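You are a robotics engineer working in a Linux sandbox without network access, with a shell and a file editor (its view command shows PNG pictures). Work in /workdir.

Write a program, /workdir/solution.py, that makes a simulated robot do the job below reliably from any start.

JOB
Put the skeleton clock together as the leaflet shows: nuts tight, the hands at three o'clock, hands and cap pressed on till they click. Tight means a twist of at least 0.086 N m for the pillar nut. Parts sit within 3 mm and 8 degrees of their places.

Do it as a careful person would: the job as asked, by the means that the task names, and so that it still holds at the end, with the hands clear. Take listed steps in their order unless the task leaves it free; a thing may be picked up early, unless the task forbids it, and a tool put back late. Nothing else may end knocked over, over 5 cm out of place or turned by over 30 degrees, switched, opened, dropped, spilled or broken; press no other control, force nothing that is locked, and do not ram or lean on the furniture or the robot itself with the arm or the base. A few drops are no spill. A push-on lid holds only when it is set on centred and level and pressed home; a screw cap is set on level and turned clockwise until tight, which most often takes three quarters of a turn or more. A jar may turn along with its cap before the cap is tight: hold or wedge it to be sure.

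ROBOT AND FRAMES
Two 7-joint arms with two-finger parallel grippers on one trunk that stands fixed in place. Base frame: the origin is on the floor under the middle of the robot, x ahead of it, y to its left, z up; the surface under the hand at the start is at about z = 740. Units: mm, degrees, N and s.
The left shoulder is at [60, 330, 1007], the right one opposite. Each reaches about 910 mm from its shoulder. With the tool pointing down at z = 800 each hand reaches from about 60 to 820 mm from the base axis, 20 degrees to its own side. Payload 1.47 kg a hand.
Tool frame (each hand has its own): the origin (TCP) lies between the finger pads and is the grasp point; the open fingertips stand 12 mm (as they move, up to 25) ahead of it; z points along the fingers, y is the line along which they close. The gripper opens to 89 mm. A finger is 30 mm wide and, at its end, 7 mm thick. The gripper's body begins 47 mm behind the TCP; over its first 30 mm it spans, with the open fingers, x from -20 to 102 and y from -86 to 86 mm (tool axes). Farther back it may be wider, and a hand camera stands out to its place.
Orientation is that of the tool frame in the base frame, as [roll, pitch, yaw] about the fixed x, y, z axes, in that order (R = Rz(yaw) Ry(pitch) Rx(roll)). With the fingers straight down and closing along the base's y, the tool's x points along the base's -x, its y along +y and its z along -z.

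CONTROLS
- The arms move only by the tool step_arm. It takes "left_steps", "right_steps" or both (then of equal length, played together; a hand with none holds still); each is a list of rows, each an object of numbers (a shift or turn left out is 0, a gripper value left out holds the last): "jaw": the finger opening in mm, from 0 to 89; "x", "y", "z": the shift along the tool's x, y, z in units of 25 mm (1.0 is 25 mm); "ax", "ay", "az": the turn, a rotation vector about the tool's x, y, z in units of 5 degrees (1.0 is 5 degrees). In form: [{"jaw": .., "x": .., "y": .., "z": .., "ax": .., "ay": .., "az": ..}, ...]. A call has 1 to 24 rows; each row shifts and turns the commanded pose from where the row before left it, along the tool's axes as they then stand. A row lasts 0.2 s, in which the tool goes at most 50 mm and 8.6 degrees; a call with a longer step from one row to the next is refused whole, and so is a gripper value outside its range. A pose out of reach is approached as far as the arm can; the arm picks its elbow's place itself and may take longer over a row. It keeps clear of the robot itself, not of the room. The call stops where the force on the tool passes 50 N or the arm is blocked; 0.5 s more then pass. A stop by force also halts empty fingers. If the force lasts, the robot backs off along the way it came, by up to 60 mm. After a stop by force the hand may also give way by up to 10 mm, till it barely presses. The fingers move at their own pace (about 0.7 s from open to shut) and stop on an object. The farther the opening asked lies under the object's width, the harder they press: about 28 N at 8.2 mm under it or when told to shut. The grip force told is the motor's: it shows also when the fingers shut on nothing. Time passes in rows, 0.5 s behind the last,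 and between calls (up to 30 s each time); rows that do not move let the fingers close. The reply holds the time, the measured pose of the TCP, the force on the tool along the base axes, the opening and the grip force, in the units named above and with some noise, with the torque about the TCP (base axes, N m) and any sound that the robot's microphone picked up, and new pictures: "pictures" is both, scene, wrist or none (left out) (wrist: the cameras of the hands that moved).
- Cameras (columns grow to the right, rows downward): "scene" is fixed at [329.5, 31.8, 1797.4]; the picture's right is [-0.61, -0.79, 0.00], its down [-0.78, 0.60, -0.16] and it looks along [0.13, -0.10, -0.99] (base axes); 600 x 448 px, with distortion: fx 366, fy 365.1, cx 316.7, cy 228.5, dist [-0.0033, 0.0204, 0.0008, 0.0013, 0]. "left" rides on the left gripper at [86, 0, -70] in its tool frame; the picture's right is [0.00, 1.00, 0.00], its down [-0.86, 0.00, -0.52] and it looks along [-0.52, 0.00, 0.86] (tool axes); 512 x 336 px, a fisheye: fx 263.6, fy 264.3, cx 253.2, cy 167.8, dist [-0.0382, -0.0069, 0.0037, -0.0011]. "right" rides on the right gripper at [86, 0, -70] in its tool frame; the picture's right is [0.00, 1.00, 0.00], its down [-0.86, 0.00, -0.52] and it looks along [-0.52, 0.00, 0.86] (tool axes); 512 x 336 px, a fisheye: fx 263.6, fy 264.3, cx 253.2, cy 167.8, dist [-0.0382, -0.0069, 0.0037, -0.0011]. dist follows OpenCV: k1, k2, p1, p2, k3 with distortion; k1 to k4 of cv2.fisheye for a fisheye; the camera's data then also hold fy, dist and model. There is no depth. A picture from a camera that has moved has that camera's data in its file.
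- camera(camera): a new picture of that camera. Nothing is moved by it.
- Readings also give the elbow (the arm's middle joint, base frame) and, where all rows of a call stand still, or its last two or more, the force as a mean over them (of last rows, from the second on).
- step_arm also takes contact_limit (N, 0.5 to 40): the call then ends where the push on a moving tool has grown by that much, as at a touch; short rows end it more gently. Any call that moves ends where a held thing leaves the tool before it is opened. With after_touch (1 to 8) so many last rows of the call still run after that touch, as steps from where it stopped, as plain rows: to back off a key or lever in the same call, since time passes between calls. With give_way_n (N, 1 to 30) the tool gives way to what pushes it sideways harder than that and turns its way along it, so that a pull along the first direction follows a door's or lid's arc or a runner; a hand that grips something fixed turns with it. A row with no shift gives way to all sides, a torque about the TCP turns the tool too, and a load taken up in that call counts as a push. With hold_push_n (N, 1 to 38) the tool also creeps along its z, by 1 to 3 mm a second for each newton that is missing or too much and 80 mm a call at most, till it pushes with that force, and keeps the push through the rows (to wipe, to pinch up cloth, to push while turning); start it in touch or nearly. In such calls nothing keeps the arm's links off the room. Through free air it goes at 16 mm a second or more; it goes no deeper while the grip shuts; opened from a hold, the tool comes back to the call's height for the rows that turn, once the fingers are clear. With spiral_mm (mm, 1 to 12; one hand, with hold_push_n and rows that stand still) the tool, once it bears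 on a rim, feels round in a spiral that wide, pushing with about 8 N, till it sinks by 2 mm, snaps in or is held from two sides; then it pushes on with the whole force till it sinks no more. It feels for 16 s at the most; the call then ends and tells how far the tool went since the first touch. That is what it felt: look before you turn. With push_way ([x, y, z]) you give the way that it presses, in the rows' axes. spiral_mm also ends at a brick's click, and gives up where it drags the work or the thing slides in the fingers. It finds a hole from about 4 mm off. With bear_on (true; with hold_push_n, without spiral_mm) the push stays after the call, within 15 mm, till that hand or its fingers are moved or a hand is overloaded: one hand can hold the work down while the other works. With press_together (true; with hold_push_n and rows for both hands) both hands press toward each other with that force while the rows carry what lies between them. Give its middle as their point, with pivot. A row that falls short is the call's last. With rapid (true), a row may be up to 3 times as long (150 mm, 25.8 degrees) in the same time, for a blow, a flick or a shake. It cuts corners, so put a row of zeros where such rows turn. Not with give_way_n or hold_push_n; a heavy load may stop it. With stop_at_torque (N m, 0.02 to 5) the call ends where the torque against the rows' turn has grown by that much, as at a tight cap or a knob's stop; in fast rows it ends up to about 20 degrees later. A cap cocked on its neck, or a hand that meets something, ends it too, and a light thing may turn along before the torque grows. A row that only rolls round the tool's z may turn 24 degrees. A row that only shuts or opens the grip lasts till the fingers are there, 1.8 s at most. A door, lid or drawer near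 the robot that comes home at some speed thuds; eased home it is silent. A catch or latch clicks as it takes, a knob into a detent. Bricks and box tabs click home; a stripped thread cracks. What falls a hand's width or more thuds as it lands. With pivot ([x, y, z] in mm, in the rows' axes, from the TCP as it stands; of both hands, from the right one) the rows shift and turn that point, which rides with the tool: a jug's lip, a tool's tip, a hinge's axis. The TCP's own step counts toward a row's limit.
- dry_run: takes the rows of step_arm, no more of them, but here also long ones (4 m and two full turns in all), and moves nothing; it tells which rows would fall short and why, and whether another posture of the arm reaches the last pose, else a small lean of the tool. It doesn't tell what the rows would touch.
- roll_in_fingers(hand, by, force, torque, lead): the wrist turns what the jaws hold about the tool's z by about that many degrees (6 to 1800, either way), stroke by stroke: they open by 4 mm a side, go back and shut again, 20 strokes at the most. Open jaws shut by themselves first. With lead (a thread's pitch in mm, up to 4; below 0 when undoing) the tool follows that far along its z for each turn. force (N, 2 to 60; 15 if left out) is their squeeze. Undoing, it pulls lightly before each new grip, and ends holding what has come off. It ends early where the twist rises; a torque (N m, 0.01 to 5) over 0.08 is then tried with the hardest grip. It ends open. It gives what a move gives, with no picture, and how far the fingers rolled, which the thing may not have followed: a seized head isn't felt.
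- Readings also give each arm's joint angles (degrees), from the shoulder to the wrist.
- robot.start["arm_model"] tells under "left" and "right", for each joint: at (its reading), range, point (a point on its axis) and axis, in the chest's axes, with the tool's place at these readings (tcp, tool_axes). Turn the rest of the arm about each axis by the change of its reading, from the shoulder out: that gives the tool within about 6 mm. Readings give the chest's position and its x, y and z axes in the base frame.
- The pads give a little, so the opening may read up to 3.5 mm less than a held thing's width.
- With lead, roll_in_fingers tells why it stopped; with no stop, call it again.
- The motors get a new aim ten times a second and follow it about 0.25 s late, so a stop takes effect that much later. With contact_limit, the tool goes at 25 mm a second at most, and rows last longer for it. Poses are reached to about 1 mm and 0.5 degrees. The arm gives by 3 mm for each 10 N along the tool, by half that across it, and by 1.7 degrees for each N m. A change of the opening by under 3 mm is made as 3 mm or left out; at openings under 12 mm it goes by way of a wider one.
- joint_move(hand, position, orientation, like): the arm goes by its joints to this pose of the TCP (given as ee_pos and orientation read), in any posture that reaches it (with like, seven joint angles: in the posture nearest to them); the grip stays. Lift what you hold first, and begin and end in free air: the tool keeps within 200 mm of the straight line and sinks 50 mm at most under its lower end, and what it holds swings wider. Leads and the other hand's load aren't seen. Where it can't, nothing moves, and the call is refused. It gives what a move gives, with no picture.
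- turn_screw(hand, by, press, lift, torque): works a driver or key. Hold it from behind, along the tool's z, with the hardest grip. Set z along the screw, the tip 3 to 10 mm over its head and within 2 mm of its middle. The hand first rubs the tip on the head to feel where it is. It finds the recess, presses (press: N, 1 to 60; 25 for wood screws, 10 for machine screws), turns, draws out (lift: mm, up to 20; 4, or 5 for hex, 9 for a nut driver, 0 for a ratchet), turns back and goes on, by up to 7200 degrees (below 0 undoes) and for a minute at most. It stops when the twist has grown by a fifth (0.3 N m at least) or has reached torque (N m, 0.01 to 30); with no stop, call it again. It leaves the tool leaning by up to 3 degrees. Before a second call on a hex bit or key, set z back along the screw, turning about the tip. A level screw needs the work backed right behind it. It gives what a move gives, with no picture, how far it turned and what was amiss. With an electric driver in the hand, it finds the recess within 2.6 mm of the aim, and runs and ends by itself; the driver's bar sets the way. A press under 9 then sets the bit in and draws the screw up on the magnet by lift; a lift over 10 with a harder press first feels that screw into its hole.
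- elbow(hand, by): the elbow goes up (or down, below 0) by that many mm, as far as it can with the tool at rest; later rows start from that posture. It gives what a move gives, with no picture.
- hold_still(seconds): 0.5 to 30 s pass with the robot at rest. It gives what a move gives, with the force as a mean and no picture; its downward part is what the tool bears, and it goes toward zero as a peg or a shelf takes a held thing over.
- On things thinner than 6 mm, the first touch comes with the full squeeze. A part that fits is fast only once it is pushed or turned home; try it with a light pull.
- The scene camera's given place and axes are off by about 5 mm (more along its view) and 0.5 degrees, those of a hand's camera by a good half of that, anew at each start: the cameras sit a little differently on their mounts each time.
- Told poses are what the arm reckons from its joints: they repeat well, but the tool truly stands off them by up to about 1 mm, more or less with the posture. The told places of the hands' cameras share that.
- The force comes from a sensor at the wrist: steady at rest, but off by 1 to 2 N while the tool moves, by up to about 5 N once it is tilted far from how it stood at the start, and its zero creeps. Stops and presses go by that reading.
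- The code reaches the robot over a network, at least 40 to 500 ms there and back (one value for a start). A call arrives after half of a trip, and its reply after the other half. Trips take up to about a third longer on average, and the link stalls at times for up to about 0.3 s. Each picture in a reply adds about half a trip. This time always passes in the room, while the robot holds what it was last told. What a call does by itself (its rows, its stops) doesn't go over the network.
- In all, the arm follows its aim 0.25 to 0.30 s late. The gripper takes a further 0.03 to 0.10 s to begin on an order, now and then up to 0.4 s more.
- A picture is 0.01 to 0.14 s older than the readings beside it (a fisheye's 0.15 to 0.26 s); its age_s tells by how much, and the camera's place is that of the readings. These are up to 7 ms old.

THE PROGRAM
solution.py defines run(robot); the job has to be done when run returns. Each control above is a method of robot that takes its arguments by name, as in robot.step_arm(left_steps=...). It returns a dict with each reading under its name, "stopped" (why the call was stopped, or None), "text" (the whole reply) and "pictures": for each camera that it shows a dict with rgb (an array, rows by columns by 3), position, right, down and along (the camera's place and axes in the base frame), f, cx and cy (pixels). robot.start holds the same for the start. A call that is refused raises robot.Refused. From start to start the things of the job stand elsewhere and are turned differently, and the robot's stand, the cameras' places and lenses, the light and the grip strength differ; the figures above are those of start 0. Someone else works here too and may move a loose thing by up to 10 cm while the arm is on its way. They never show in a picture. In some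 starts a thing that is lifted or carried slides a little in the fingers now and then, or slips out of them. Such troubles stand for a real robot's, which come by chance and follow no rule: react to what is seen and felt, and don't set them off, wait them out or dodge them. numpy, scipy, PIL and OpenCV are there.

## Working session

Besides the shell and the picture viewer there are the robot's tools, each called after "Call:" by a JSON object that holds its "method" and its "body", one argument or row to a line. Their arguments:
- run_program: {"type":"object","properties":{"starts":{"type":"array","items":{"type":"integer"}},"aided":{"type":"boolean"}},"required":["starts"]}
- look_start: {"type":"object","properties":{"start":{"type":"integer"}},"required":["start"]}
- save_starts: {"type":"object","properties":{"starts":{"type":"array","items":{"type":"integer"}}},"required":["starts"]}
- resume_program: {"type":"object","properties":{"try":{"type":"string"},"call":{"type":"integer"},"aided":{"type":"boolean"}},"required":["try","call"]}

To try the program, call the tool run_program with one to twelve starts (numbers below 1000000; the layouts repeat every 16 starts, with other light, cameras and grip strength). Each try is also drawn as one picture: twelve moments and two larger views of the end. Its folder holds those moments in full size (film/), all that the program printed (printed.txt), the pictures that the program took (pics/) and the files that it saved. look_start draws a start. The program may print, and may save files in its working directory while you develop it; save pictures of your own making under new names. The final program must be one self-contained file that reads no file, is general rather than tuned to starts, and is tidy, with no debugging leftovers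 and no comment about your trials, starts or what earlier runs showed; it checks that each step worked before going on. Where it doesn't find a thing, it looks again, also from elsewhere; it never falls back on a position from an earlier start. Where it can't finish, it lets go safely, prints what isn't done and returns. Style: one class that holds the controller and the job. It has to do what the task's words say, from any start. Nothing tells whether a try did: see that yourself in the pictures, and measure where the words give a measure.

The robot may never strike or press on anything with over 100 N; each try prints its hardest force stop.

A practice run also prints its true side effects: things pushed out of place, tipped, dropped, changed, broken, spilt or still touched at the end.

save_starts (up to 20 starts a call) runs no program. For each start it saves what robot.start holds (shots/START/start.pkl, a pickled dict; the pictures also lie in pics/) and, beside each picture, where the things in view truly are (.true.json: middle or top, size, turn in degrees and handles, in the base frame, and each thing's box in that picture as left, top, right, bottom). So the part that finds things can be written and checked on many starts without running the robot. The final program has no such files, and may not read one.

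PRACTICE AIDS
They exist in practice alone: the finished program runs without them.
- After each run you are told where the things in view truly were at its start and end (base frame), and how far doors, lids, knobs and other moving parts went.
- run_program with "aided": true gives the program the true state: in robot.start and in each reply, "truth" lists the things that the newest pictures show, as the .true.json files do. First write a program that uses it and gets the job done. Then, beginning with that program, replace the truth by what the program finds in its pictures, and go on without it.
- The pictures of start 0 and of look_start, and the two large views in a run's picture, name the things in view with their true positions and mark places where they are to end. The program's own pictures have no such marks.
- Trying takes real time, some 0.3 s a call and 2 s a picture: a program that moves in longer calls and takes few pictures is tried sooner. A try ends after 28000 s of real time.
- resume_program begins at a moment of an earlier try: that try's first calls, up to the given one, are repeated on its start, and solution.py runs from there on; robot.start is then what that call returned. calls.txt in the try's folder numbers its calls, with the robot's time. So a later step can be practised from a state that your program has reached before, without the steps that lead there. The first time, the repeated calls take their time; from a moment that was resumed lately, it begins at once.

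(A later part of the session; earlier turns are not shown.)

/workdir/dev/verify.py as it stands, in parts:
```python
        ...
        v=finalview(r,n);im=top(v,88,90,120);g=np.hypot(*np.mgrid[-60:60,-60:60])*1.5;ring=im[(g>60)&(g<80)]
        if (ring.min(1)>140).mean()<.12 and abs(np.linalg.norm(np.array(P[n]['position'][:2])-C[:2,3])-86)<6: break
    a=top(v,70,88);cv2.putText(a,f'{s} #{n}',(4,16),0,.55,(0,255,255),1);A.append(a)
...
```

View /workdir/v/029_nuts.png

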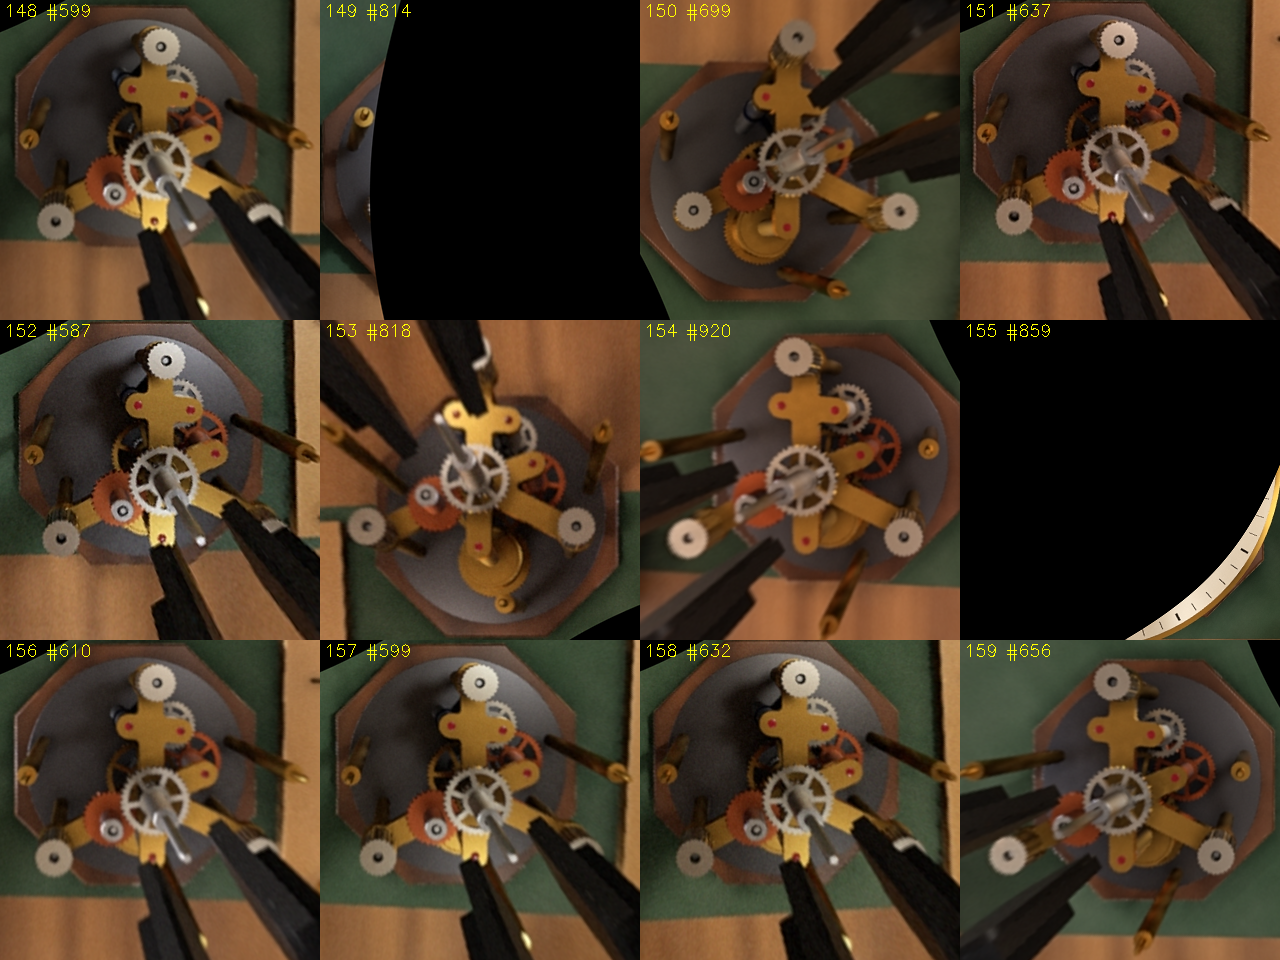

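View /workdir/v/029_end.png

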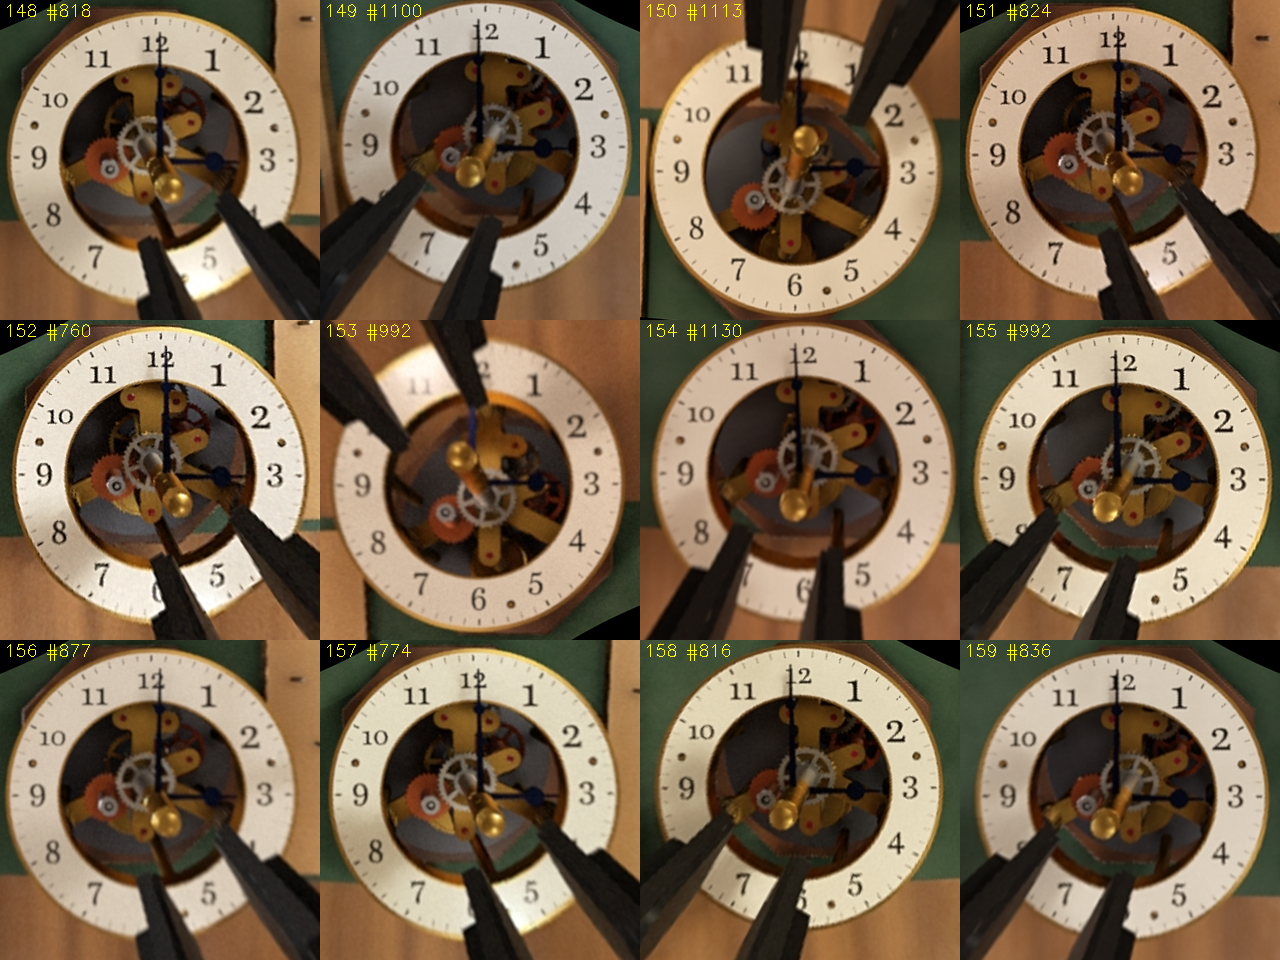

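View /workdir/v/029_anchor.png

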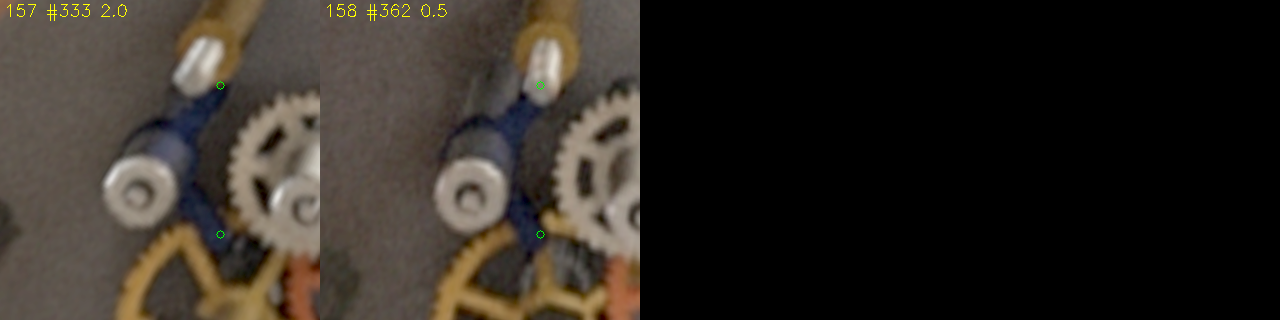

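```bash
cd /workdir/dev && sed -i 's/if (ring.min(1)>140).mean()<.12 and/if (ring.max(1)==0).mean()<.1 and (ring.min(1)>140).mean()<.12 and/' verify.py && cp ../v/029_end.png ../v/029_end_all.png && export OMP_NUM_THREADS=1 && python verify.py 029 149:651:64:-89 155:590:100:-90; cd ..; grep -nE "open\(|pickle|truth|imwrite|imread|\bstart [0-9]|TODO|debug|trial[s ]|run [0-9]|^class |^import|^from|print\(" solution.py; python -m pyflakes solution.py 2>&1 | head; sed -n 1,22p solution.py; for s in 028_start136 029_start159; do cmp solution.py runs/$s/solution.py && echo same as $s; done
```

```text
1:import contextlib
2:import functools
3:import itertools
4:import math
5:from types import SimpleNamespace as Record
7:import cv2
8:import numpy as np
9:from scipy.spatial import cKDTree
10:from scipy.spatial.transform import Rotation
1152:class Clockmaker:
1805:            trial = turned(tool, (0, wiggle, -wiggle)[index % 3] * (step.name == 'enamel dial')) @ shift(x, y)
1969:                print('Setback:', setback)
2002:                print('Setback:', setback)
2013:            print(f'Not done: all parts are on, but askew: {askew}.' if askew else 'The clock is put together.')
2015:            print(f'Stopped: {reason}. Not fitted:', ', '.join(step.name for step in self.steps_left))
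2020:            print('The arm could not be parked:', reason)
python3.13: No module named pyflakes
import contextlib
import functools
import itertools
import math
from types import SimpleNamespace as Record

import cv2
import numpy as np
from scipy.spatial import cKDTree
from scipy.spatial.transform import Rotation

X, Y, Z = np.eye(3)


# ---------------------------------------------------------------- frames (4 x 4, mm)

def frame(at=(0, 0, 0), axes=np.eye(3)):
    pose = np.eye(4)
    pose[:3, :3], pose[:3, 3] = axes, at
    return pose


same as 028_start136
same as 029_start159
```

View /workdir/v/029_nuts.png

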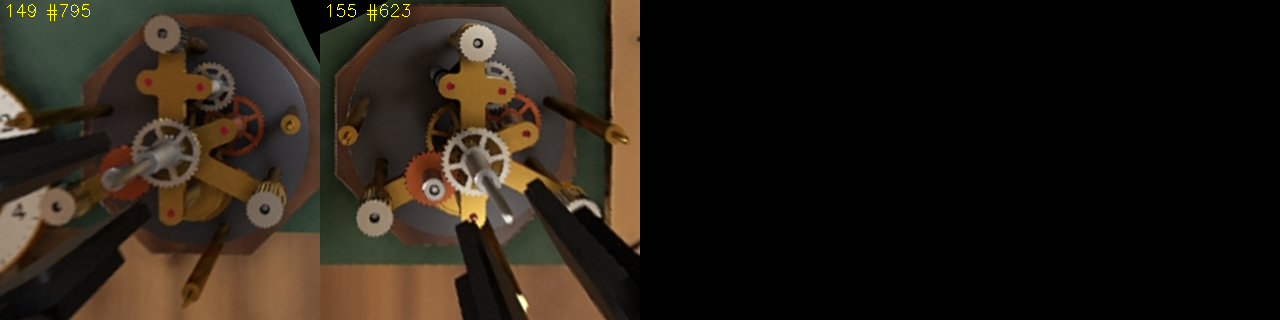

